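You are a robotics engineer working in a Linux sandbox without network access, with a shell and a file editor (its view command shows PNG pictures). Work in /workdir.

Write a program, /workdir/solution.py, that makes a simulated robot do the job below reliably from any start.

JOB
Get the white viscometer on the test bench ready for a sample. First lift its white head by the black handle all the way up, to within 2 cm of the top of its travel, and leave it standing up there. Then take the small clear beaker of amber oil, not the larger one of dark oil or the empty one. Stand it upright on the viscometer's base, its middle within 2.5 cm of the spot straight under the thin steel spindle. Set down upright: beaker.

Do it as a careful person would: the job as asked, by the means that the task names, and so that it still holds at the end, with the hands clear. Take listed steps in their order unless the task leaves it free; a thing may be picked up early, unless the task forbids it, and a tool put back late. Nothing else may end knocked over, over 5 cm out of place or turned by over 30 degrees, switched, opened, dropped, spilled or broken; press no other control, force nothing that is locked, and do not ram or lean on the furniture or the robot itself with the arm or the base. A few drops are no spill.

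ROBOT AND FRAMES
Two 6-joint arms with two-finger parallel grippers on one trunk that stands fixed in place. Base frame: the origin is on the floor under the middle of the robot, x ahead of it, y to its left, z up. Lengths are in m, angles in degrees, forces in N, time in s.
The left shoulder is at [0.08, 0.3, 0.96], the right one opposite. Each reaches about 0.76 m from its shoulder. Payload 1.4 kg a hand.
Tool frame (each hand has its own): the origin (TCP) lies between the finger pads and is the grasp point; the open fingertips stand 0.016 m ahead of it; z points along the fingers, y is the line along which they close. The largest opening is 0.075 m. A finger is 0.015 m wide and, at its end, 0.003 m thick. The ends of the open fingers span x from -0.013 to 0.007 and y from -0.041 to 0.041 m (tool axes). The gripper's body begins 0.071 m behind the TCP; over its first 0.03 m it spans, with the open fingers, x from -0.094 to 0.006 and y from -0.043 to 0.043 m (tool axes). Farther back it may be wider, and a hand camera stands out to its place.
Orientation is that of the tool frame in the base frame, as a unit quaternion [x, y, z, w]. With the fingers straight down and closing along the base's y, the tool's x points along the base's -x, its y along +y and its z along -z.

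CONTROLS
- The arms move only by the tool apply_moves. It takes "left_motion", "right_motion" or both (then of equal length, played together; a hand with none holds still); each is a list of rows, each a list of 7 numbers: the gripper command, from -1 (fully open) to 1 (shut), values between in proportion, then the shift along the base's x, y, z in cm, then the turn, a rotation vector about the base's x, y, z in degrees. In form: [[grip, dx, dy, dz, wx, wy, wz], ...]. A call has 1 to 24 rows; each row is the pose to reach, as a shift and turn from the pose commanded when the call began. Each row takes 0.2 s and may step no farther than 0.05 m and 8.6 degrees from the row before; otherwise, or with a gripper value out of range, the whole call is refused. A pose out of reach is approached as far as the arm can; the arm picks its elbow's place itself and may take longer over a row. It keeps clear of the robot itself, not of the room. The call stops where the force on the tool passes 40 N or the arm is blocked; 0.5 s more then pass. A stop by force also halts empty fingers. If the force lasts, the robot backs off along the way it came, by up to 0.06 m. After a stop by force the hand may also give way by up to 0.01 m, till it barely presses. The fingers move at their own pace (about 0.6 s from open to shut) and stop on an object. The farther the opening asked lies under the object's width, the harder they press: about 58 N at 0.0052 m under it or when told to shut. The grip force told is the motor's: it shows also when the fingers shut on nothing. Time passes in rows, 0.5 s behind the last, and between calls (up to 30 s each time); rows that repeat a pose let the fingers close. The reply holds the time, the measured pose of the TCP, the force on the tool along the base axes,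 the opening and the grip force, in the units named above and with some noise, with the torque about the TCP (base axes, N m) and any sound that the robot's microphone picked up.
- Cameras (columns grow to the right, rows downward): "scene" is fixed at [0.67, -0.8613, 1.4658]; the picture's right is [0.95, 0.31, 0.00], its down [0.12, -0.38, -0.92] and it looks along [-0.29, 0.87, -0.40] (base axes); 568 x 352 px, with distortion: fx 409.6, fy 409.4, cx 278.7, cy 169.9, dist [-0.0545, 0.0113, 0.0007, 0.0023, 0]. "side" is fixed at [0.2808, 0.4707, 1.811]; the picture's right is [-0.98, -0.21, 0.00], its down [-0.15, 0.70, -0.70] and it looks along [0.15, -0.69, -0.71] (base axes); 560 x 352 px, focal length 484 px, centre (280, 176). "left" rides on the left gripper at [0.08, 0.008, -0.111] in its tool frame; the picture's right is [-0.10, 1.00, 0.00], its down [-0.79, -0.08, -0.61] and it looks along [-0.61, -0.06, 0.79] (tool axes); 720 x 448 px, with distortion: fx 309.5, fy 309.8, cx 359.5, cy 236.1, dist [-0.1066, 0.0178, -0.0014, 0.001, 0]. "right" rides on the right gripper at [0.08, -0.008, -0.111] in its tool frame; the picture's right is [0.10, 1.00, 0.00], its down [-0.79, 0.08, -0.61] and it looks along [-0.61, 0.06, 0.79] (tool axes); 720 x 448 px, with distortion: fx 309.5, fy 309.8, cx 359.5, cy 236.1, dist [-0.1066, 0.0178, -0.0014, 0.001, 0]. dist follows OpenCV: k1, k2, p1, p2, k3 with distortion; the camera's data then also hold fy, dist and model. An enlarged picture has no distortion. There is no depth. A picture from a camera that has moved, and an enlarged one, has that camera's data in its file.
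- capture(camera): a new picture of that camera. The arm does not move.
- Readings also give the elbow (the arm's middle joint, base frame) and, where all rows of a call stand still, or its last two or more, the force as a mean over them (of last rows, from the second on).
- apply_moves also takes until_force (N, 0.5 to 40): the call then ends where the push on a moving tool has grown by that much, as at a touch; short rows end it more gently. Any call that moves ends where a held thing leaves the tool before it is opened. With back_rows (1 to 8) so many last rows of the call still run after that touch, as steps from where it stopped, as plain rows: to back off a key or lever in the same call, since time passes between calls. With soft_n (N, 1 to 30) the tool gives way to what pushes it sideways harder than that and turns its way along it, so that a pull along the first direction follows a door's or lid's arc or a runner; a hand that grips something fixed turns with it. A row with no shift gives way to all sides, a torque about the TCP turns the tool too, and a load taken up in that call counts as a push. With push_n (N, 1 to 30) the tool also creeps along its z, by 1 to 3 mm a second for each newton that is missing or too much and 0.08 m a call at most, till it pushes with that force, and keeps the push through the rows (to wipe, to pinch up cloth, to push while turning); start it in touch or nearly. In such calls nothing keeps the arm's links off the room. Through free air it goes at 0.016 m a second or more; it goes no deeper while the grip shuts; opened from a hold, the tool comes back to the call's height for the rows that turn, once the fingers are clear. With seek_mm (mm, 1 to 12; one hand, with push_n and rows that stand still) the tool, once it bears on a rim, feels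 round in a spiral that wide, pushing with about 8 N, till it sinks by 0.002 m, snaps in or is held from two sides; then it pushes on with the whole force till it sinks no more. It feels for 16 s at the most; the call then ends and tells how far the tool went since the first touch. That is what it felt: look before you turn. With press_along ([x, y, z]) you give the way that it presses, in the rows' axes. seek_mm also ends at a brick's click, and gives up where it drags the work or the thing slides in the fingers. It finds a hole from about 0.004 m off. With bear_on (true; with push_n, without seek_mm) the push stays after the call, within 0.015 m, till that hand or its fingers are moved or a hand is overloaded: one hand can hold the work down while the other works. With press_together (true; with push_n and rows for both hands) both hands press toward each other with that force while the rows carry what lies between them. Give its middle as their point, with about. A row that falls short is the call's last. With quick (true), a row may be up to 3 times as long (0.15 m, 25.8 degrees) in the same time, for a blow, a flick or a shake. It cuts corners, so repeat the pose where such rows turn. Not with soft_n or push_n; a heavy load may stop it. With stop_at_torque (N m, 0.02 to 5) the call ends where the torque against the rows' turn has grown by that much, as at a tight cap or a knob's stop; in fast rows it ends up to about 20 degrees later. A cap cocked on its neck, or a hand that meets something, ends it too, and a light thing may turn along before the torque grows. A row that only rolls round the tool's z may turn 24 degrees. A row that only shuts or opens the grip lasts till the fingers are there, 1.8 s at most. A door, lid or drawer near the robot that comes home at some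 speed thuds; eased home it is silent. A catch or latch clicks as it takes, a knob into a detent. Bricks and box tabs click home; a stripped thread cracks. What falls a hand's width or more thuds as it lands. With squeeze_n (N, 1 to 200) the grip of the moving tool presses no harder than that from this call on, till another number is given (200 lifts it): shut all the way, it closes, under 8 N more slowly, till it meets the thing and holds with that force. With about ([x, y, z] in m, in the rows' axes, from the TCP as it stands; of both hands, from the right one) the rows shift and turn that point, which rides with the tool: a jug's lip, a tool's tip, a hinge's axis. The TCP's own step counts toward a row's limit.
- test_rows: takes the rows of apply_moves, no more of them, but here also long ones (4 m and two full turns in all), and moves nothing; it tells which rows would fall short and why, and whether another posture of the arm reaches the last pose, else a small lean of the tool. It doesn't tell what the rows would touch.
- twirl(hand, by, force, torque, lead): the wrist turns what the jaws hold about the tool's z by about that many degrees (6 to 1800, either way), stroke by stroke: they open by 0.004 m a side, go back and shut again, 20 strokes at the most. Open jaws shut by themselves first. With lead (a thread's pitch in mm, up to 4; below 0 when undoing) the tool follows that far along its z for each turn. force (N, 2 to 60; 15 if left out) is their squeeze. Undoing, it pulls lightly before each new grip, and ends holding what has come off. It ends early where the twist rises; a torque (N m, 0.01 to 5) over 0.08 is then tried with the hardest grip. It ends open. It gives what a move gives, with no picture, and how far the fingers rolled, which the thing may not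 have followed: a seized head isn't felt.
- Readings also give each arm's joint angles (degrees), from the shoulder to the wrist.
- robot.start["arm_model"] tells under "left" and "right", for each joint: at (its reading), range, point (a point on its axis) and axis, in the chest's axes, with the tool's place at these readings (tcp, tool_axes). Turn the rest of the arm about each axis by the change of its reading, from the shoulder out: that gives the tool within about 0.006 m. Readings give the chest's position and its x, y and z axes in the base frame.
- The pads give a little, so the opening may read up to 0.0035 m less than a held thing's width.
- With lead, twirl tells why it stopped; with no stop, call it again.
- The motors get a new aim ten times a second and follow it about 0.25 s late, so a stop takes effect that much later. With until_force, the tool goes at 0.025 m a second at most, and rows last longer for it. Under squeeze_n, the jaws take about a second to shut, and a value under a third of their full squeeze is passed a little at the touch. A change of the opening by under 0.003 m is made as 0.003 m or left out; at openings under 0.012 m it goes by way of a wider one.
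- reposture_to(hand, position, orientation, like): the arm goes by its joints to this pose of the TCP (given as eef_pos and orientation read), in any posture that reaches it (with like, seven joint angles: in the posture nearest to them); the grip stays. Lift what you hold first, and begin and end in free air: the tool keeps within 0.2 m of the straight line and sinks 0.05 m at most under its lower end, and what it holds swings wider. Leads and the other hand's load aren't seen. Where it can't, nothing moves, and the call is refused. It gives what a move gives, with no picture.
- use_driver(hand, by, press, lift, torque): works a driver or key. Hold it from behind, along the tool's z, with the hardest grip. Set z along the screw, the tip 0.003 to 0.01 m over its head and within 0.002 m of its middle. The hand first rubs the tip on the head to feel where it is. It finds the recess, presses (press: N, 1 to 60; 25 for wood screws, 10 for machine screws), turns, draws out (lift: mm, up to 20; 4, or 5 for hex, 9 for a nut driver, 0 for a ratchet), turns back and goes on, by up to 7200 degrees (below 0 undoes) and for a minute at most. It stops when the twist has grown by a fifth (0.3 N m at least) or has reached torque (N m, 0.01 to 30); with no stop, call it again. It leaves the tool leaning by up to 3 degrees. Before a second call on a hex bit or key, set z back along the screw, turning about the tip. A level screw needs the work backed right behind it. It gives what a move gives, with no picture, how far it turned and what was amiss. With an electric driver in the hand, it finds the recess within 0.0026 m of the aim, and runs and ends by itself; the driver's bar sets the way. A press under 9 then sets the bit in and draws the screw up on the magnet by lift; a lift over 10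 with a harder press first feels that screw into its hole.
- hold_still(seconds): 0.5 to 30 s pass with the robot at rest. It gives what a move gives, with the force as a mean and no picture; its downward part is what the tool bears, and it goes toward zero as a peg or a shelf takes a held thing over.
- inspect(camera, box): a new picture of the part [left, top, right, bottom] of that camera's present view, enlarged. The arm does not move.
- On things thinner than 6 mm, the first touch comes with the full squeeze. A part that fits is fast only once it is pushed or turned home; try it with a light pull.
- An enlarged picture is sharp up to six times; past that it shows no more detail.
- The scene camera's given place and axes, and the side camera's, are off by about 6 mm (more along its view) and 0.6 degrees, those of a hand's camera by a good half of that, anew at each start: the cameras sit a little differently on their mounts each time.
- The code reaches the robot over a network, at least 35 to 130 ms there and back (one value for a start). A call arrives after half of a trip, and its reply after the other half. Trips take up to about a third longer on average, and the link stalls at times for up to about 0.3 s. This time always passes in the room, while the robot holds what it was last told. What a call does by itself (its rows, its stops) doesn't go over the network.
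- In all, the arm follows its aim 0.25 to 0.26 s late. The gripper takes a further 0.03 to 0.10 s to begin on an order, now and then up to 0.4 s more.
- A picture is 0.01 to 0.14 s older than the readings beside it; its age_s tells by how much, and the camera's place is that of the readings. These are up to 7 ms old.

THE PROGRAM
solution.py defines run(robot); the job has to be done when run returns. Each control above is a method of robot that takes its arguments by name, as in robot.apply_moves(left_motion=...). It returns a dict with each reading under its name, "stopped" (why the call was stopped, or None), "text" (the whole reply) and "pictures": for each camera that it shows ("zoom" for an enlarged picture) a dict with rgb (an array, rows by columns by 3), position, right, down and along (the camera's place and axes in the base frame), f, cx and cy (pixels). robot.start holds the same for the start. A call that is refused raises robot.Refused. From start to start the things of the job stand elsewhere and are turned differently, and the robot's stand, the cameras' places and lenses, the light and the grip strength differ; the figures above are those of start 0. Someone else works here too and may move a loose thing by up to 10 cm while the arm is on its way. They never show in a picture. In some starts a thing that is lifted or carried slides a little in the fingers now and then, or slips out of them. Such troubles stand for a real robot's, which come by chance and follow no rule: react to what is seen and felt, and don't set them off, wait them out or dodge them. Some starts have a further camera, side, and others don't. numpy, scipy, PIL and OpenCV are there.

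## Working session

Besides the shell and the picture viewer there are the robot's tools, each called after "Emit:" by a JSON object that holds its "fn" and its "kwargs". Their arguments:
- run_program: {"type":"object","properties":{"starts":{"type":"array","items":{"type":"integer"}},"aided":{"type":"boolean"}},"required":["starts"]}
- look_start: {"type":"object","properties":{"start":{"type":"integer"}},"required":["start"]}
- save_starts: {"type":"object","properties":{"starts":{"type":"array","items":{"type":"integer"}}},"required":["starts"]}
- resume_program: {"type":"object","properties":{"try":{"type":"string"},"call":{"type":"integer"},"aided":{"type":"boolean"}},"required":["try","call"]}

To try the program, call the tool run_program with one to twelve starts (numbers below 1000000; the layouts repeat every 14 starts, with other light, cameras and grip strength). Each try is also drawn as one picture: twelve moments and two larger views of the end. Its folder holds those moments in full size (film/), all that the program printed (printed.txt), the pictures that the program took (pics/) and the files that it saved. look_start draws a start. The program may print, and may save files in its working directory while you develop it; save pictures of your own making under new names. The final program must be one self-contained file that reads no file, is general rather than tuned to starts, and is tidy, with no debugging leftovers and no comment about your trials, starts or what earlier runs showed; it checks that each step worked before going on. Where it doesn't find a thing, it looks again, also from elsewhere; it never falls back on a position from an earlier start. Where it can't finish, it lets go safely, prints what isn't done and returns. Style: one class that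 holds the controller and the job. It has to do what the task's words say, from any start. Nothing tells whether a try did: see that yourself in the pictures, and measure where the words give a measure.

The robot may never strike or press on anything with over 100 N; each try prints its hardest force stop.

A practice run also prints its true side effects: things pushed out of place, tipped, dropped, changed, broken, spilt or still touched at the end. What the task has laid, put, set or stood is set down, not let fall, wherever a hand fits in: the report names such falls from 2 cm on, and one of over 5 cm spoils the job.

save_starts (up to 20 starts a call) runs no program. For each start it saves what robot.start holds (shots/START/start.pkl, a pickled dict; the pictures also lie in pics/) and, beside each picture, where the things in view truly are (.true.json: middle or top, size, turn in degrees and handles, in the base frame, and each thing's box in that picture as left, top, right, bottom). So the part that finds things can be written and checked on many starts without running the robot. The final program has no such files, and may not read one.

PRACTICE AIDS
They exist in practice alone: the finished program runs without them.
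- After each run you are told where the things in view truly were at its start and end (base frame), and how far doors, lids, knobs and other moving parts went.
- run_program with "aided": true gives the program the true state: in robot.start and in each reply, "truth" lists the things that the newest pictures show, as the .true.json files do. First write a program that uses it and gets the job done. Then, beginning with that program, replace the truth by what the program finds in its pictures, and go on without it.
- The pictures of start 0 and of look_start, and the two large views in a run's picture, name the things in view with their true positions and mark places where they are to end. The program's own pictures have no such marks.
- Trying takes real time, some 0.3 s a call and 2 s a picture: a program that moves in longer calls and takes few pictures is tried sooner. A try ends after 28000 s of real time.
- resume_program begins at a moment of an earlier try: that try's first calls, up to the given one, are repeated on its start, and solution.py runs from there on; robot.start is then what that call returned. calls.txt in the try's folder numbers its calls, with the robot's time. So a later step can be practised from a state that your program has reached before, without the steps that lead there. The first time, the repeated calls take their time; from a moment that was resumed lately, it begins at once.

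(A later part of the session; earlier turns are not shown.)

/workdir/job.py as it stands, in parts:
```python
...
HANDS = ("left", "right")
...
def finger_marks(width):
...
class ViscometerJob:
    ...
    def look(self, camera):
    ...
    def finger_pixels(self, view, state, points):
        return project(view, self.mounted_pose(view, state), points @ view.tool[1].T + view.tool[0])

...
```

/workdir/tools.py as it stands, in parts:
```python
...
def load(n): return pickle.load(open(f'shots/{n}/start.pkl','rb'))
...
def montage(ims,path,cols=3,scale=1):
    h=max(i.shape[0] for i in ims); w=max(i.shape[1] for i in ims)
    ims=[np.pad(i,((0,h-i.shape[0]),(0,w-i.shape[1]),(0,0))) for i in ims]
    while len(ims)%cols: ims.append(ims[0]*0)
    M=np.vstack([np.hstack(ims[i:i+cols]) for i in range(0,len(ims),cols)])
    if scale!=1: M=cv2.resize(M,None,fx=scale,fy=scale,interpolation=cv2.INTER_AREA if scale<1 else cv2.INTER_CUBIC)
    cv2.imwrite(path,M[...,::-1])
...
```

View /workdir/pics/m.png

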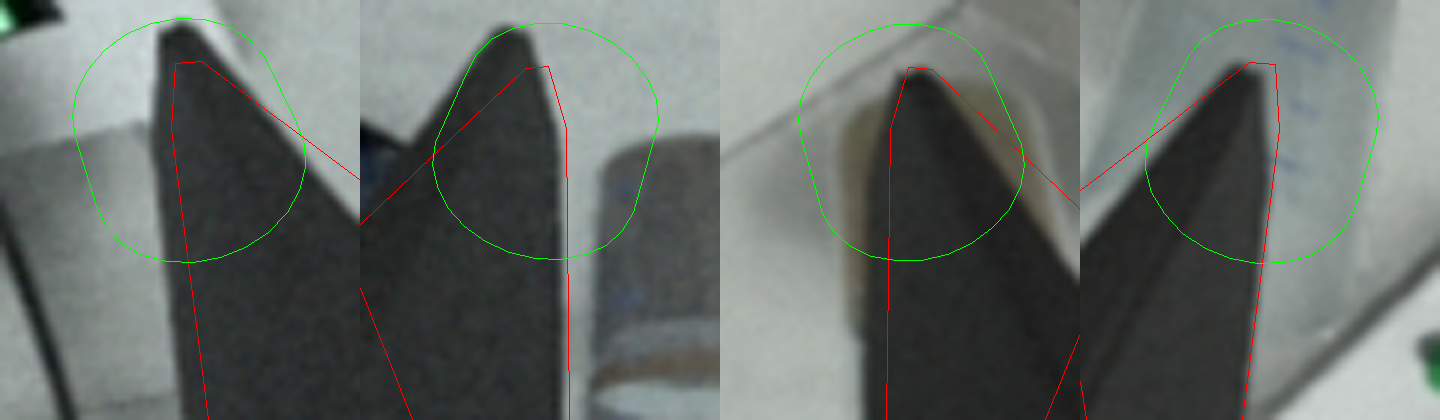

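```bash
cd /workdir; ls; cat job.py
```

```text
ba0.py
ba1.py
ctl.py
exp1.py
exp2.py
job.py
model3.py
pics
rec.py
runs
shots
solution.py
start0
t1.py
t2.py
t3.py
t4.py
t5.py
t6.py
tools.py
vis.py
"""Raise the viscometer's head by its handle, then stand the beaker of amber oil under the spindle."""

from types import SimpleNamespace

import cv2
import numpy as np
from scipy.optimize import least_squares
from scipy.spatial.transform import Rotation

HANDS = ("left", "right")
SIDE = {"left": 1, "right": -1}
JOINTS = [0, 1, 3, 4, 5, 6]
UP = np.array([0.0, 0.0, 1.0])

BENCH_HEIGHT = 0.86
PLATE_HEIGHT = 0.016
HANDLE = np.array([-0.072, 0.0, 0.174])
TRAVEL = 0.105
OPENING = 0.075
CARRY_TILT = 70
GRIP_HEIGHT = 0.064


def ring(x, y, heights, radius, count=24):
    angles = np.linspace(0, 2 * np.pi, count, endpoint=False)
    return np.array([[x + radius * np.cos(a), y + radius * np.sin(a), z] for z in heights for a in angles])


def turn(vector):
    return cv2.Rodrigues(np.array(vector, float))[0]


def turn_between(start, end):
    return Rotation.from_matrix(end @ start.T).as_rotvec()


def heading(azimuth):
    return np.array([np.cos(azimuth), np.sin(azimuth), 0.0])


def tool_axes(azimuth, tilt, roll=0):
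    return Rotation.from_euler("ZYZ", [azimuth, np.radians(180 - tilt), np.radians(roll)]).as_matrix()


def mark(colour, parts, anchor, surround=None):
    return SimpleNamespace(colour=colour, parts=parts, anchor=np.array(anchor, float), surround=surround)


def plate_marks():
    def strip(near, far, half, z):
        return np.array([[x, y, z] for x in (near, far) for y in (-half, half)])

    marks = [mark("green", [ring(-0.03, -0.065, (0.005, 0.0135), 0.0085)], (-0.03, -0.065, 0.009),
                  ring(-0.03, -0.065, (0, 0.018), 0.016))]
    for side in (1, -1):
        for x in (-0.078, 0.148):
            y = side * 0.078
            marks.append(mark("dark", [ring(x, y, (0, 0.002), 0.0035)], (x, y, 0.001), ring(x, y, (0, 0.002), 0.008)))
        marks.append(mark("dark", [strip(-0.0845, -0.070, 0.039, 0)], (-0.077, side * 0.035, 0),
                          ring(-0.077, side * 0.035, (0,), 0.013)))
        marks.append(mark("dark", [strip(0.061, 0.0895, 0.054, 0.0015)], (0.075, side * 0.048, 0),
                          ring(0.075, side * 0.048, (0,), 0.02)))
    return marks


def handle_mark(lift):
    ball = np.vstack([ring(0, 0, (0.005 * np.sin(e),), 0.005 * np.cos(e), 12) for e in np.radians(range(-90, 91, 30))])
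    half = [(0.032, 0.025)] + [(0.01 - 0.01 * np.sin(a), 0.015 + 0.01 * np.cos(a)) for a in np.radians([0, 30, 60, 90])]
    middle = HANDLE + lift * UP
    path = middle + np.array([(x, y, 0) for x, y in half] + [(x, -y, 0) for x, y in half[::-1]])
    return mark("dark", [np.vstack([a + ball, b + ball]) for a, b in zip(path, path[1:])], middle)


def finger_marks(width):
    marks = []
    for side in (1, -1):
        y = side * width / 2
        shape = [(x, y + side * out, z) for z, xs, thick in ((0.016, (0.006, 0.0), 0.002), (-0.006, (0.006, -0.018), 0.011))
                 for x in xs for out in (0, thick)]
        marks.append(mark("dark", [np.array(shape)], (0.003, y, 0.012), ring(0.002, y, (0.006, 0.016), 0.008)))
    return marks


def make_view(picture):
    image = picture["rgb"].astype(np.float32) + 4
    light = image.mean(axis=2)
    grey = (np.ptp(image, axis=2) < 0.25 * light) & (light >= np.median(light)) & (image.max(axis=2) < 250)
    image /= np.median(image[grey] / light[grey, None], axis=0) * np.median(light[grey])
    red, green, blue = cv2.GaussianBlur(image, (0, 0), 0.8).transpose(2, 0, 1)
    maps = {"dark": -cv2.morphologyEx(image[..., 0], cv2.MORPH_OPEN, np.ones((3, 3))),
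            "green": green - np.maximum(red, blue)}
    axes = Rotation.from_matrix(np.array([picture[k] for k in ("right", "down", "along")]).T).as_matrix()
    return SimpleNamespace(
        image=image, maps=maps, size=np.array(light.shape[::-1]), position=np.array(picture["position"], float), axes=axes,
        focal=np.array([picture["f"], picture.get("fy", picture["f"])]),
        centre=np.array([picture["cx"], picture["cy"]]) - 0.5,
        distortion=np.array(picture.get("dist", np.zeros(5)), float))


def project(view, pose, points):
    local = (np.asarray(points) - pose[0]) @ pose[1]
    x, y = (local[..., i] / np.maximum(local[..., 2], 0.01) for i in (0, 1))
    k1, k2, p1, p2, k3 = view.distortion
    r2 = x * x + y * y
    gain = 1 + r2 * (k1 + r2 * (k2 + r2 * k3))
    bent = [x * gain + 2 * p1 * x * y + p2 * (r2 + 2 * x * x), y * gain + 2 * p2 * x * y + p1 * (r2 + 2 * y * y)]
    return np.stack(bent, axis=-1) * view.focal + view.centre


def paint(outlines, corner, size):
    canvas = np.zeros(size[::-1] * 4, np.uint8)
    for outline in outlines:
        points = np.clip((outline - corner + 0.5) * 4 - 0.5, -1e4, 1e4) * 16
        cv2.fillConvexPoly(canvas, cv2.convexHull(points.round().astype(np.int32)), 255, shift=4)
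    return cv2.resize(canvas, tuple(size), interpolation=cv2.INTER_AREA).astype(np.float32) / 255


def match_mark(view, landmark, to_pixels, reach):
    anchor = to_pixels(landmark.anchor)
    if np.any(anchor < 3) or np.any(anchor > view.size - 4):
        return None
    outlines = [to_pixels(part) for part in landmark.parts]
    area = outlines if landmark.surround is None else [to_pixels(landmark.surround)]
    low = np.maximum(np.floor(np.vstack(area).min(axis=0)).astype(int) - 4, 0)
    high = np.minimum(np.ceil(np.vstack(area).max(axis=0)).astype(int) + 5, view.size)
    margin = 7 if landmark.surround is None else 3
    mask = cv2.dilate((paint(area, low, high - low) > 0).astype(np.float32), np.ones((margin, margin)))
    template = cv2.GaussianBlur(paint(outlines, low, high - low), (0, 0), 0.8)
    if template[mask > 0].std() < 0.02:
        return None
    padded = np.pad(view.maps[landmark.colour], reach, mode="edge")
    window = padded[low[1]:high[1] + 2 * reach, low[0]:high[0] + 2 * reach]
    score = np.nan_to_num(cv2.matchTemplate(window, template, cv2.TM_CCOEFF_NORMED, mask=mask), posinf=0, neginf=0)
    row, column = np.unravel_index(score.argmax(), score.shape)
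    if score[row, column] < 0.7 or min(row, column) == 0 or max(row, column) == 2 * reach:
        return None
    peaks = (score[row, column - 1:column + 2], score[row - 1:row + 2, column])
    return anchor + [column - reach, row - reach] + np.array([(a - c) / (2 * (a - 2 * b + c) - 1e-9) for a, b, c in peaks])


class ViscometerJob:
    def __init__(self, robot):
        self.robot = robot
        self.reading = robot.start
        self.model = robot.start["arm_model"]
        self.chest = np.array(robot.start["chest position"])
        self.grip = {hand: -1.0 for hand in HANDS}
        self.lift = 0.0
        self.plate_marks = plate_marks()
        spreads = {"place": [0.2, 0.2, 0.015, 0.5]}
        for camera in robot.start["pictures"]:
            spreads[camera + " mount"] = [0.006] * 3 + [0.004] * 3 if camera in HANDS else [0.01] * 3 + [0.008] * 3
        for hand in HANDS:
            spreads[hand + " joints"] = np.radians([0.8, 0.8, 1.0, 2.5, 2.5, 3.0])
        ends = np.cumsum([len(spread) for spread in spreads.values()])
        self.slot = {name: np.arange(end - len(spread), end) for (name, spread), end in zip(spreads.items(), ends)}
        self.state = np.zeros(ends[-1])
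        self.state[2] = BENCH_HEIGHT + PLATE_HEIGHT
        self.covariance = np.diag(np.concatenate(list(spreads.values())) ** 2)

    # Kinematics

    def chain(self, hand, angles):
        model = self.model[hand]
        rotation, shift, axes, points = np.eye(3), self.chest, [], []
        for joint, angle in zip(JOINTS, angles):
            axis, point = np.array(model["axis"][joint]), np.array(model["point"][joint])
            axes.append(rotation @ axis)
            points.append(rotation @ point + shift)
            rotation = rotation @ turn(axis * (angle - np.radians(model["at"][joint])))
            shift = points[-1] - rotation @ point
        position = rotation @ model["tcp"] + shift
        jacobian = np.hstack([axes, np.cross(axes, position - np.array(points))]).T
        return position, rotation @ np.array(model["tool_axes"]).T, jacobian

    def solve_arm(self, hand, position, axes):
        low, high = np.radians(np.array(self.model[hand]["range"])[JOINTS]).T + [[0.03], [-0.03]]
        low[2] = np.radians(28)
        angles = np.radians([-SIDE[hand] * self.model[hand]["axis"][0][2] * 20, 20, 90, 0, 90, 0])
        for _ in range(40):
            at, facing, jacobian = self.chain(hand, angles)
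            miss = np.r_[turn_between(facing, axes), position - at]
            if np.abs(miss).max() < 1e-4:
                break
            step = np.linalg.solve(jacobian.T @ jacobian + 1e-4 * np.eye(6), jacobian.T @ miss)
            angles = np.clip(angles + step / max(1, np.abs(step).max() / 0.4), low, high)
        return jacobian, np.abs(miss).max() < 1e-3

    def root(self, hand):
        return self.chest + self.model[hand]["point"][0]

    def bearing(self, hand, point):
        offset = point - self.root(hand)
        return np.arctan2(offset[1], offset[0])

    def read_pose(self, hand):
        return np.array(self.reading[hand + "_eef_pos"]), Rotation.from_quat(self.reading[hand + "_orientation"]).as_matrix()

    def read_jacobian(self, hand):
        return self.chain(hand, np.radians(self.reading[hand + "_joint angles"])[JOINTS])[2]

    def true_pose(self, hand):
        position, axes = self.read_pose(hand)
        error = self.read_jacobian(hand) @ self.state[self.slot[hand + " joints"]]
        return position + error[3:], turn(error[:3]) @ axes

    def pose_to_read(self, hand, position, axes):
        error = self.solve_arm(hand, position, axes)[0] @ self.state[self.slot[hand + " joints"]]
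        return position - error[3:], turn(-error[:3]) @ axes

    # Motion

    def shift(self, hand, offset, rotation=np.zeros(3), step=0.03, **options):
        count = int(np.ceil(max(np.linalg.norm(offset) / step, np.degrees(np.linalg.norm(rotation)) / 7, 1)))
        row = np.r_[np.multiply(offset, 100), np.degrees(rotation)] / count
        for done in range(0, count, 24):
            rows = [[self.grip[hand], *map(float, row * (i + 1))] for i in range(min(24, count - done))]
            self.reading = self.robot.apply_moves(**{hand + "_motion": rows}, **options)
            if self.reading["stopped"]:
                return False
        return True

    def move(self, hand, position, axes, tolerance=0.012, step=0.03):
        position, axes = self.pose_to_read(hand, position, axes)
        for attempt in range(4):
            at, facing = self.read_pose(hand)
            offset, rotation = position - at, turn_between(facing, axes)
            if np.linalg.norm(offset) < tolerance and np.linalg.norm(rotation) < 5 * tolerance:
                break
            if not self.shift(hand, offset * (0.8 if attempt else 1), rotation * (0.8 if attempt else 1), step):
                return False
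        return True

    def set_grip(self, hand, width, **options):
        self.grip[hand] = float(1 - 2 * width / OPENING)
        self.reading = self.robot.apply_moves(**{hand + "_motion": [[self.grip[hand], 0, 0, 0, 0, 0, 0]] * 2}, **options)
        return self.reading[hand + "_gripper_width"]

    # Calibration

    def look(self, camera):
        view = make_view(self.robot.capture(camera=camera)["pictures"][camera])
        view.camera = camera
        if camera in HANDS:
            view.tool, view.jacobian = self.read_pose(camera), self.read_jacobian(camera)
            view.width = self.reading[camera + "_gripper_width"]
            joints = self.slot[camera + " joints"]
            self.covariance[joints, joints] += np.radians([0.1, 0.1, 0.15, 0.3, 0.3, 0.3]) ** 2
        return view

    def mounted_pose(self, view, state):
        mount = state[self.slot[view.camera + " mount"]]
        return view.position + view.axes @ mount[3:], view.axes @ turn(mount[:3])

    def camera_pose(self, view, state):
        position, axes = self.mounted_pose(view, state)
        if view.camera not in HANDS:
            return position, axes
        error = view.jacobian @ state[self.slot[view.camera + " joints"]]
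        rotation = turn(error[:3])
        return view.tool[0] + error[3:] + rotation @ (position - view.tool[0]), rotation @ axes

    def on_viscometer(self, points, state=None):
        state = self.state if state is None else state
        return np.asarray(points) @ turn(state[3] * UP).T + state[:3]

    def viscometer_pixels(self, view, state, points):
        return project(view, self.camera_pose(view, state), self.on_viscometer(points, state))

    def finger_pixels(self, view, state, points):
        return project(view, self.mounted_pose(view, state), points @ view.tool[1].T + view.tool[0])

    def fit_state(self, predict, pixels, noise):
        root = np.linalg.cholesky(self.covariance)

        def misfit(scaled):
            miss = (predict(self.state + root @ scaled) - pixels).ravel() / noise
            return np.r_[miss / (1 + (miss / 2) ** 2) ** 0.25, scaled]

        fit = least_squares(misfit, np.zeros(len(root)), method="lm", max_nfev=600, xtol=1e-4, ftol=1e-4)
        state = self.state + root @ fit.x
        return SimpleNamespace(state=state, covariance=root @ np.linalg.inv(fit.jac.T @ fit.jac) @ root.T,
                               surprise=np.linalg.norm(fit.x),
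                               hits=int(np.sum(np.linalg.norm(predict(state) - pixels, axis=1) < 2.5 * noise)))

    def track(self, view, marks, to_pixels, state, reaches, least):
        for reach in reaches:
            found = [(m.anchor, match_mark(view, m, lambda p: to_pixels(view, state, p), reach)) for m in marks]
            found = [pair for pair in found if pair[1] is not None]
            if len(found) < min(least, 3):
                return None
            anchors, pixels = map(np.array, zip(*found))
            fit = self.fit_state(lambda s: to_pixels(view, s, anchors), pixels, 0.8)
            state = fit.state
        return fit if fit.hits >= least else None

    def accept(self, fit):
        if fit is not None:
            self.state, self.covariance = fit.state, fit.covariance
        return fit is not None

    def calibrate_fingers(self, view):
        return self.accept(self.track(view, finger_marks(view.width), self.finger_pixels, self.state, (24, 4), 2))

    def track_viscometer(self, view, state=None):
        marks = self.plate_marks + ([] if self.lift is None else [handle_mark(self.lift)])
        return self.track(view, marks, self.viscometer_pixels, self.state if state is None else state, (10, 5, 3), 5)
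```

```bash
cd /workdir; cat rec.py; echo ------; cat exp1.py; echo ------; cat exp2.py; echo ------; cat model3.py; echo -----; cat tools.py; echo ----; cat vis.py; ls runs
```

```text
import pickle
class Rec:
    def __init__(s,r): s.r=r;s.start=r.start;s.Refused=r.Refused;s.log=[('start',{},r.start)];s.tag=''
    def __getattr__(s,k):
        f=getattr(s.r,k)
        def g(**kw):
            o=f(**kw);s.log.append((k,dict(kw,tag=s.tag),o))
            if o.get('stopped') or 'out of reach' in o.get('text',''): print('  !',len(s.log)-1,o['stopped'],[l for l in o['text'].split('\n') if 'reach' in l])
            return o
        return g
    def save(s): pickle.dump(s.log,open('log.pkl','wb'))
------
def run(robot):
    T={t['name']:t for t in robot.start['truth']}
    R=Rec(robot);J=ViscometerJob(R)
    sp=np.array(T['viscometer pad']['top']);bk=np.array(T['fresh oil beaker']['centre']);bk[2]=.86
    J.state[:3]=sp;J.covariance[:4,:4]=np.eye(4)*1e-8
    def st(h,t):
        p,a=J.true_pose(h);print(len(R.log)-1,t,p.round(4),'F',J.reading[h+'_force'],'w',J.reading[h+'_gripper_width'],'q',J.reading[h+'_joint angles'])
    def see(h,t):
        R.tag=t;v=J.look(h);ok=J.calibrate_fingers(v)
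        fit=J.track_viscometer(v)
        if fit is None:
            px=match_mark(v,J.plate_marks[0],lambda p:J.viscometer_pixels(v,J.state,p),35)
            if px is not None: fit=J.track_viscometer(v,J.fit_state(lambda s:J.viscometer_pixels(v,s,J.plate_marks[0].anchor[None]),px[None],1).state)
        J.accept(fit)
        print(len(R.log)-1,'see',t,ok,fit and (fit.hits,round(fit.surprise,1)),np.degrees(J.state[J.slot[h+' joints']]).round(1),(J.state[J.slot[h+' mount']][3:]*1000).round(1))
    try:
        for h in HANDS:
            p,a=J.read_pose(h)
            if p[2]<1: J.move(h,p+[-.02,0,.11],tool_axes(0,5))
            J.move(h,np.array([.30,SIDE[h]*.17,1.10]),tool_axes(-SIDE[h]*.5,20))
        for h in HANDS: see(h,'survey')
        h=min(HANDS,key=lambda h:np.linalg.norm((sp-J.root(h))[:2]));o=[x for x in HANDS if x!=h][0]
        J.move(o,np.array([.26,SIDE[o]*.33,1.10]),tool_axes(0,20))
        az=J.bearing(h,sp);J.move(h,sp-.24*heading(az)+.19*UP,tool_axes(az,30));see(h,'look')
        hd=J.on_viscometer(HANDLE);az=J.bearing(h,hd)*.6;A=tool_axes(az,85,-90*SIDE[h]);u=A[:,2]
        print([J.solve_arm(h,hd+z*UP,A)[1] for z in(0,.105,.13)])
        J.move(h,hd-.13*u+.03*UP,A);see(h,'h13')
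        J.set_grip(h,.055)
        J.move(h,hd-.06*u,A,.004);see(h,'h6');st(h,'pre')
        J.move(h,hd+.002*u,A,.003,.015);see(h,'h0');st(h,'in')
        J.set_grip(h,0,squeeze_n=45);st(h,'shut')
        z0=J.read_pose(h)[0][2];tot=0
        for d in [.02]*5+[.01]*6:
            ok=J.shift(h,d*UP,step=.008);tot+=d;st(h,'lift %.3f %.3f'%(tot,J.read_pose(h)[0][2]-z0))
            if not ok:break
        J.lift=.105;see(h,'top');R.capture(camera='scene')
        J.shift(h,-(tot-(J.read_pose(h)[0][2]-z0))*.7*UP,step=.008);st(h,'relax')
        J.set_grip(h,.055);st(h,'open')
        J.move(h,hd+.105*UP-.08*u,A,.01,.02);J.set_grip(h,.075);see(h,'back8')
        J.move(h,hd+.06*UP-.14*u,A);see(h,'back14')
        az=J.bearing(h,bk);u=heading(az)
        J.move(h,bk-.13*u+.2*UP,tool_axes(az,30));see(h,'b13')
        A=tool_axes(az,CARRY_TILT)
        for d,z in((.13,.12),(.10,.075),(.06,.068)):
            J.move(h,bk-d*u+z*UP,A,.004);see(h,'b%.2f'%d);st(h,'pre')
        J.move(h,bk-.002*u+GRIP_HEIGHT*UP,A,.002,.012);see(h,'b0');st(h,'in')
        J.set_grip(h,0,squeeze_n=25);st(h,'shut');see(h,'held')
        J.move(h,bk+(GRIP_HEIGHT+.028)*UP,A,.003,.012);st(h,'up');see(h,'up')
        for x in(-.085,-.005):
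            p=J.on_viscometer([x,0,GRIP_HEIGHT+.012]);A=tool_axes(J.bearing(h,p),CARRY_TILT)
            J.move(h,p,A,.003,.015);st(h,'carry');see(h,'c%.3f'%x)
        R.capture(camera='scene')
        for i in range(5): J.shift(h,-.005*UP);st(h,'down')
        see(h,'down')
        J.set_grip(h,.075);st(h,'open')
        J.move(h,p-.012*UP-.08*A[:,2],A,.01,.015);see(h,'out')
        az=J.bearing(h,sp);J.move(h,sp-.24*heading(az)+.19*UP,tool_axes(az,30));see(h,'end')
    finally: R.save()
------
def run(robot):
    class R: start=dict(robot.start,arm_model=MODEL,pictures={})
    J=ViscometerJob(R);J.robot=robot;h='left';J.grip[h]=1.
    def st(r,t):
        z=Rotation.from_quat(r['left_orientation']).as_matrix()[:,2]
        print(t,r['time'],r['left_eef_pos'],'el %.1f'%np.degrees(np.arcsin(z[2])),r['left_force'],r['left_wrist_torque'],r['left_gripper_width'],r['left_joint angles'],(r['stopped'] or '')[:70], 'reach' in r['text'])
    def ik(p,A,q):
        for _ in range(20):
            at,f,Jc=J.chain(h,q);q=q+np.linalg.solve(Jc.T@Jc+1e-5*np.eye(6),Jc.T@np.r_[turn_between(f,A),p-at])
        return q,Jc
    K=np.array([80,80,80,12,10,10.])
    q=np.radians(J.reading['left_joint angles'])[JOINTS];p0,A0,_=J.chain(h,q)
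    cur=(p0,A0)
    def go(seq):
        nonlocal cur
        rows=[]
        for z,F in seq:
            qq,Jc=ik(p0+z*UP,A0,q);p,A,_=J.chain(h,qq+Jc[5]*F/K)
            rows.append([1,*map(float,(p-cur[0])*100),*map(float,np.degrees(turn_between(cur[1],A)))])
        cur=(p,A)
        J.reading=robot.apply_moves(left_motion=rows);st(J.reading,str(seq[-1])+str((p-p0).round(3)))
        return not J.reading['stopped']
    F=17
    go([(0,F*i/6) for i in range(1,7)]+[(.125*i/11,F) for i in range(1,12)]+[(.125,F)]+[(.125-.022*i/6,F*(1-i/6)) for i in range(1,7)])
------
MODEL={'left': {'at': [0.25, 26.66, 0.0, 93.22, 59.88, 89.54, -0.33], 'range': [[-148.0, 173.0], [-88.0, 118.0], [0.0, 0.0], [2.0, 175.0], [-88.0, 88.0], [2.0, 178.0], [-118.0, 118.0]], 'point': [[0.06, 0.3, -0.0409], [0.08, 0.2999, 0.0], [0.08, 0.2999, 0.0], [0.1985, 0.2994, 0.2359], [0.4408, 0.2983, 0.1659], [0.4806, 0.2982, 0.0921], [0.4412, 0.2981, 0.0566]], 'axis': [[0.0, 0.0, -1.0], [0.0043, 1.0, 0.0], [0.0, 0.0, 0.0], [0.0043, 1.0, 0.0], [0.0043, 1.0, 0.0], [1.0, -0.0043, 0.0043], [-0.0042, 0.008, 1.0]], 'slides': [False, False, False, False, False, False, False], 'tcp': [0.3978, 0.2975, -0.0746], 'tool_axes': [[-0.9999, 0.0101, -0.0043], [0.0101, 0.9999, -0.008], [0.0042, -0.008, -1.0]]}, 'right': {'at': [0.28, 26.7, 0.0, 93.41, 59.9, 90.44, -0.2], 'range': [[-148.0, 173.0], [-88.0, 118.0], [0.0, 0.0], [2.0, 175.0], [-88.0, 88.0], [2.0, 178.0], [-118.0, 118.0]], 'point': [[0.06, -0.3, -0.0409], [0.08, -0.2999, 0.0], [0.08, -0.2999, 0.0], [0.1986, -0.2993, 0.2358], [0.4407, -0.2981, 0.1649], [0.4802, -0.298, 0.0909], [0.4406, -0.2984, 0.0556]], 'axis': [[0.0, 0.0, 1.0], [-0.0049, 1.0, 0.0], [0.0, 0.0, 0.0], [-0.0049, 1.0, 0.0], [-0.0049, 1.0, 0.0], [-1.0, -0.0049, 0.0002], [-0.0001, -0.0077, -1.0]], 'slides':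 [False, False, False, False, False, False, False], 'tcp': [0.3966, -0.2998, -0.0754], 'tool_axes': [[-1.0, -0.0084, 0.0002], [-0.0084, 0.9999, -0.0077], [-0.0001, -0.0077, -1.0]]}}
-----
import pickle, json, glob, numpy as np, cv2
def load(n): return pickle.load(open(f'shots/{n}/start.pkl','rb'))
def truth(n):
    T={}
    for f in glob.glob(f'shots/{n}/pics/*.true.json'):
        for t in json.load(open(f))['things']:
            T.setdefault(t['name'],t)
    return T
def montage(ims,path,cols=3,scale=1):
    h=max(i.shape[0] for i in ims); w=max(i.shape[1] for i in ims)
    ims=[np.pad(i,((0,h-i.shape[0]),(0,w-i.shape[1]),(0,0))) for i in ims]
    while len(ims)%cols: ims.append(ims[0]*0)
    M=np.vstack([np.hstack(ims[i:i+cols]) for i in range(0,len(ims),cols)])
    if scale!=1: M=cv2.resize(M,None,fx=scale,fy=scale,interpolation=cv2.INTER_AREA if scale<1 else cv2.INTER_CUBIC)
    cv2.imwrite(path,M[...,::-1])
def rd(f): return cv2.imread(f)[...,::-1].copy()
----
import numpy as np, cv2
from scipy.optimize import least_squares
from scipy.spatial.transform import Rotation as Rot
M=dict(sf=-.078,sb=.148,sy=.078,lf=-.0845,lb=-.070,ly=.039,df=.061,db=.0895,dy=.054,dz=.0015,bz=.014,br=.009,hx=-.072,hy=.025,hr=.005,hf=-.04,hc=.01,hz=.174)
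def ring(x,y,zs,r,n=16):
    a=np.linspace(0,2*np.pi,n,endpoint=False)
    return np.array([[x+r*np.cos(t),y+r*np.sin(t),z] for z in zs for t in a])
def slab(x0,x1,y,z): return np.array([[x0,-y,z],[x1,-y,z],[x1,y,z],[x0,y,z]])
BALL=np.array([[np.cos(e)*np.cos(a),np.cos(e)*np.sin(a),np.sin(e)] for e in np.radians([-90,-60,-30,0,30,60,90]) for a in np.radians(np.arange(0,360,30))])
def landmarks(m,lift=0):
    L={}
    for s,n in((1,'L'),(-1,'R')):
        for k,x in(('F',m['sf']),('B',m['sb'])): L['s'+k+n]=('dark',[ring(x,s*m['sy'],(0,.002),.0035)],(x,s*m['sy'],.001),.008)
        L['l'+n]=('dark',[slab(m['lf'],m['lb'],m['ly'],.0003)],((m['lf']+m['lb'])/2,s*(m['ly']-.004),0),.013)
        L['d'+n]=('dark',[slab(m['df'],m['db'],m['dy'],m['dz'])],((m['df']+m['db'])/2,s*(m['dy']-.006),0),.02)
    L['btn']=('green',[ring(-.03,-.065,(.004,m['bz']),m['br'])],(-.03,-.065,.009),.016)
    c=m['hc'];half=[(m['hf'],m['hy'])]+[(m['hx']+c-c*np.sin(t),m['hy']-c+c*np.cos(t)) for t in np.radians([0,30,60,90])]
    path=np.array([(x,y,m['hz']+lift) for x,y in half]+[(x,-y,m['hz']+lift) for x,y in half[::-1]])
    L['h']=('dark',[np.vstack([a+m['hr']*BALL,b+m['hr']*BALL]) for a,b in zip(path,path[1:])],(m['hx'],0,m['hz']+lift),None)
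    return L
class View:
    def __init__(s,p):
        s.rgb=p['rgb'];s.pos=np.array(p['position'],float);s.R=Rot.from_matrix(np.array([p['right'],p['down'],p['along']]).T).as_matrix()
        s.f=np.array([p['f'],p.get('fy',p['f'])]);s.c=np.array([p['cx'],p['cy']])-OFF;s.dist=np.array(p.get('dist',np.zeros(5)),float)
        im=s.rgb.astype(np.float32)+4
        lum=im.mean(2);grey=(np.ptp(im,axis=2)<.25*lum)&(lum>np.percentile(lum,50))&(im.max(2)<250)
        im/=np.median(im[grey]/lum[grey,None],axis=0)*np.median(lum[grey])
        s.im=im;r,g,b=cv2.GaussianBlur(im,(0,0),.8).transpose(2,0,1)
        s.maps={'dark':-cv2.morphologyEx(im[...,0],cv2.MORPH_OPEN,np.ones((3,3))),'green':g-np.maximum(r,b),'blue':np.minimum(b-r,2*(b-g))}
    def project(s,P,pose=None):
        pos,R=pose or (s.pos,s.R)
        q=(np.asarray(P)-pos)@R;x,y=(q[...,i]/np.maximum(q[...,2],1e-3) for i in(0,1));r2=x*x+y*y
        k1,k2,p1,p2,k3=s.dist;k=1+r2*(k1+r2*(k2+r2*k3))
        return np.stack([x*k+2*p1*x*y+p2*(r2+2*x*x),y*k+p1*(r2+2*y*y)+2*p2*x*y],-1)*s.f+s.c
    def rays(s,uv):
        xy=cv2.undistortPoints(((np.reshape(uv,(-1,1,2))-s.c)/s.f).astype(float),np.eye(3),s.dist).reshape(-1,2)
        return np.c_[xy,np.ones(len(xy))]@s.R.T
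    def on_plane(s,uv,z):
        d=s.rays(uv);return s.pos+d*((z-s.pos[2])/np.minimum(d[:,2],-1e-6))[:,None]
    def match(s,mark,place,pose,reach):
        ch,parts,anchor,rad=mark
        uv=s.project(place(np.array(anchor)),pose);H,W=s.rgb.shape[:2]
        if not(0<uv[0]<W and 0<uv[1]<H): return None
        polys=[s.project(place(p),pose) for p in parts]
        if rad is None: area=np.vstack(polys)
        else: area=s.project(place(ring(anchor[0],anchor[1],(0,2*anchor[2]),rad)),pose)
        lo=np.maximum(np.floor(area.min(0)).astype(int)-4,0);hi=np.minimum(np.ceil(area.max(0)).astype(int)+5,[W,H])
        def draw(ps):
            t=np.zeros(((hi-lo)[::-1])*4,np.uint8)
            for p in ps: cv2.fillConvexPoly(t,cv2.convexHull(np.round(((p-lo+.5)*4-.5)*16).astype(np.int32)),255,shift=4)
            return cv2.resize(t,tuple(hi-lo),interpolation=cv2.INTER_AREA).astype(np.float32)/255
        T=draw(polys)
        mask=cv2.dilate((T>0).astype(np.uint8),np.ones((7,7))) if rad is None else cv2.dilate((draw([area])>0).astype(np.uint8),np.ones((3,3)))
        T=cv2.GaussianBlur(T,(0,0),.8)
        if T[mask>0].std()<.02: return None
        I=cv2.copyMakeBorder(s.maps[ch],reach,reach,reach,reach,cv2.BORDER_REPLICATE)[lo[1]:hi[1]+2*reach,lo[0]:hi[0]+2*reach]
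        C=np.nan_to_num(cv2.matchTemplate(I,T,cv2.TM_CCOEFF_NORMED,mask=mask.astype(np.float32)),posinf=0,neginf=0)
        j,i=np.unravel_index(C.argmax(),C.shape)
        if not(0<i<2*reach and 0<j<2*reach): return None
        sub=lambda a,b,c:(a-c)/(2*(a-2*b+c)-1e-9)
        return uv+[i-reach+sub(*C[j,i-1:i+2]),j-reach+sub(*C[j-1:j+2,i])],C[j,i]
OFF=.5
def track(v,place,pivot,x0,marks,reaches=(8,4,3),minncc=.65):
    def pose(x):
        dR=Rot.from_rotvec(x[:3]).as_matrix();return pivot+x[3:]+dR@(v.pos-pivot),dR@v.R
    x=x0
    for reach in reaches:
        found={k:v.match(mk,place,pose(x),reach) for k,mk in marks.items()}
        found={k:f for k,f in found.items() if f and f[1]>minncc}
        if len(found)<3: return x,found,None,pose(x)
        P=np.array([place(np.array(marks[k][2])) for k in found]);U=np.array([f[0] for f in found.values()])
        sol=least_squares(lambda x:np.r_[(v.project(P,pose(x))-U).ravel()/.7,x[:3]/.1,x[3:]/.04],x,loss='soft_l1',x_scale=.01);x=sol.x
    return x,found,v.project(P,pose(x))-U,pose(x)
def draw(v,place,pose,marks,found):
    im=cv2.resize(v.rgb,None,fx=2,fy=2,interpolation=cv2.INTER_CUBIC)
    for k,mk in marks.items():
        for p in mk[1]:
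            uv=v.project(place(p),pose)
            if np.abs(uv).max()<3000: cv2.polylines(im,[cv2.convexHull(((uv*2+.5)*16).astype(np.int32))],True,(255,0,0) if k in found else (255,0,255),1,cv2.LINE_AA,shift=4)
    return im
002_start13
002_start3
003_start3
004_start3
005_start3
006_start3
007_start3
008_start3
009_start3
```

```bash
cd /workdir; cat > t7.py <<'E'
import pickle,numpy as np
from tools import *
L=pickle.load(open('runs/004_start3/log.pkl','rb'))
ims=[]
for i in [5,9,11,15,19,40,42,44,47,50,57,62]:
    k,kw,o=L[i];im=o['pictures']['left']['rgb'].copy();cv2.putText(im,f"{i} {kw['tag']}",(5,20),0,.7,(255,0,0),2);ims.append(im)
montage(ims,'pics/m.png',3,.75)
E
python3 t7.py
```

```text
(no output)
```

View /workdir/pics/m.png

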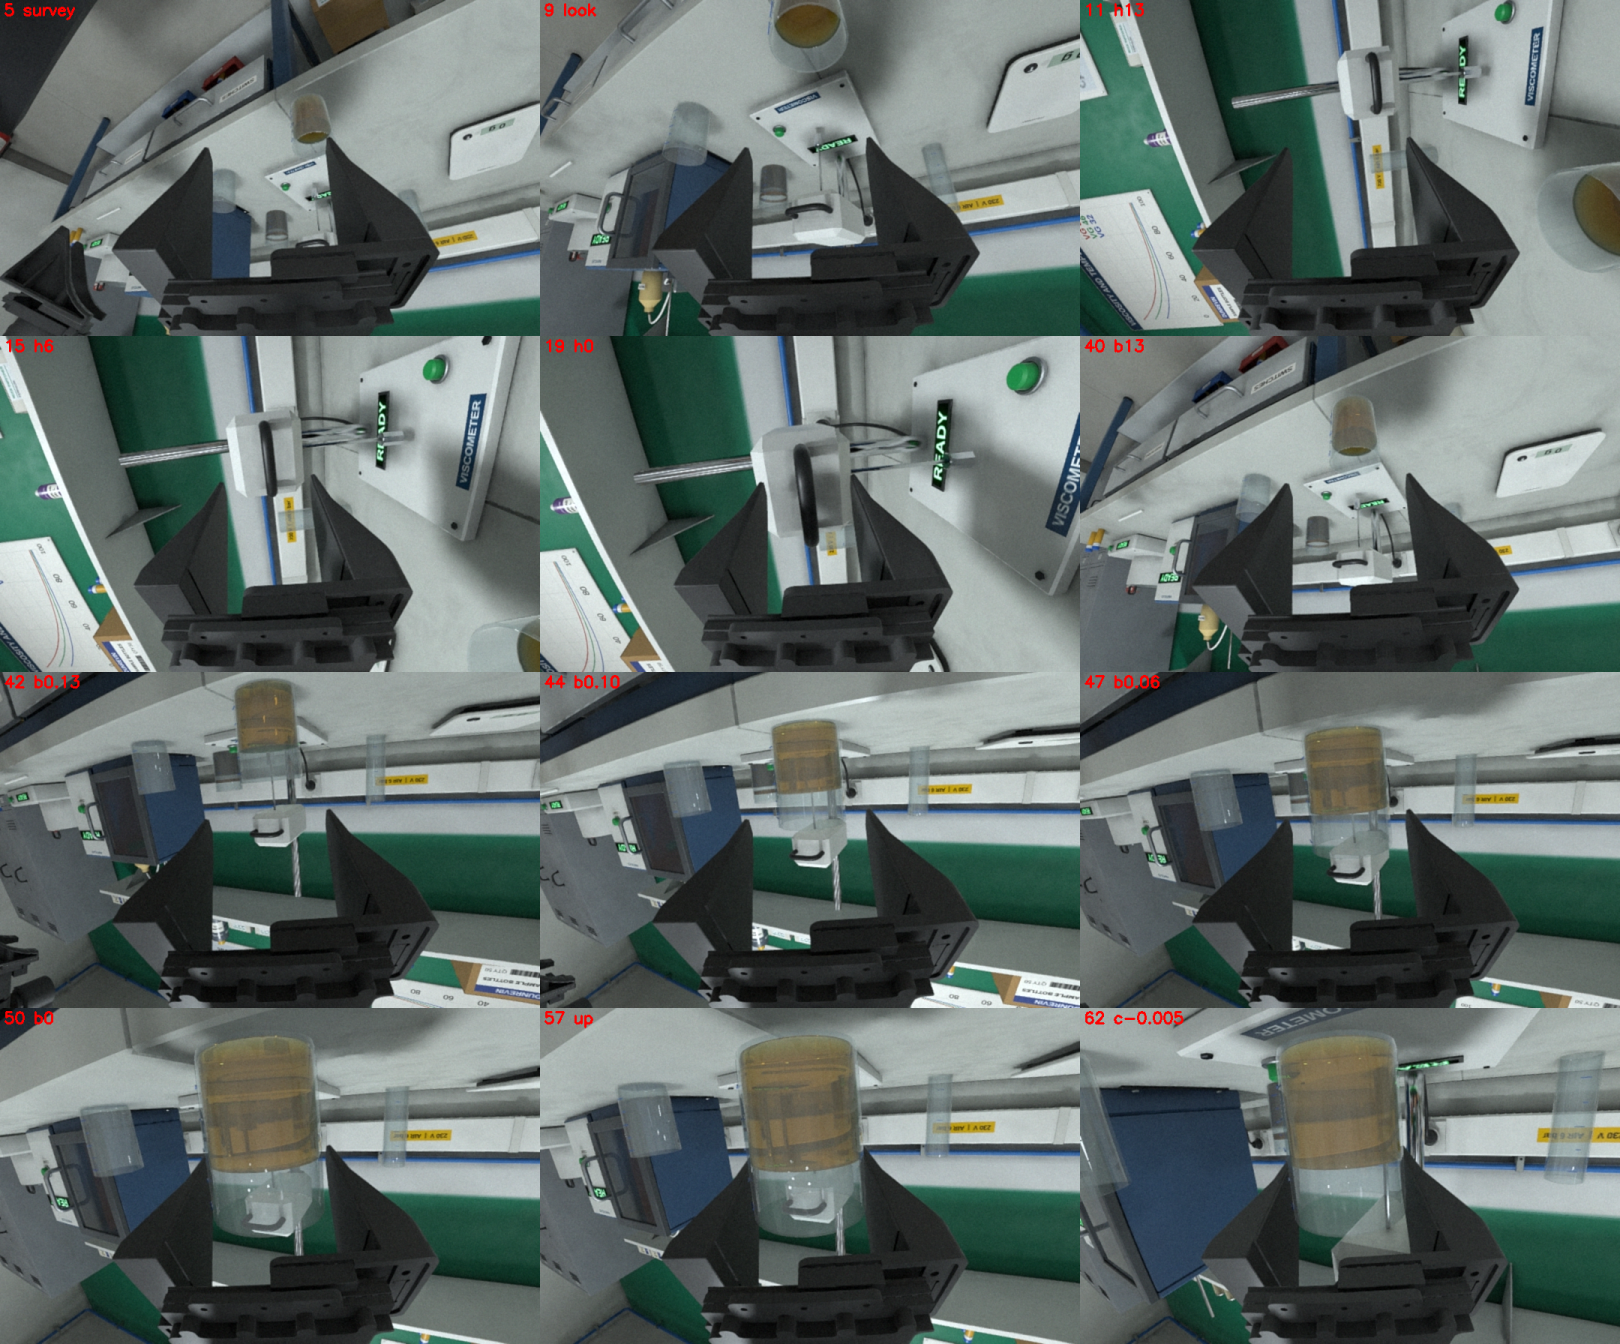

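```bash
cd /workdir; cat > t8.py <<'E'
import pickle,numpy as np,cv2
from tools import *
import job
from job import *
class R: pass
def mk(s):
    r=R();r.start=s;return ViscometerJob(r)
def view(J,reading,pic,h):
    J.reading=reading
    J.robot.capture=lambda camera:{'pictures':{camera:pic}}
    return J.look(h)
if __name__=='__main__':
  ims=[]
  for n in (0,1,2,3):
    s=load(n);J=mk(s)
    for h in HANDS:
        v=view(J,s,s['pictures'][h],h)
        Z=6
        for m in finger_marks(v.width):
            a=J.finger_pixels(v,J.state,m.anchor).astype(int)
            x0,y0=a[0]-30,a[1]-25
            im=cv2.resize(s['pictures'][h]['rgb'][y0:y0+70,x0:x0+60],None,fx=Z,fy=Z,interpolation=cv2.INTER_CUBIC)
            p=(J.finger_pixels(v,J.state,m.parts[0])-[x0,y0]+.5)*Z
            cv2.polylines(im,[cv2.convexHull(p.astype(np.int32))],True,(255,0,0),1)
            ims.append(im)
  montage(ims,'pics/m.png',4,.8)
E
python3 t8.py
```

```text
(no output)
```

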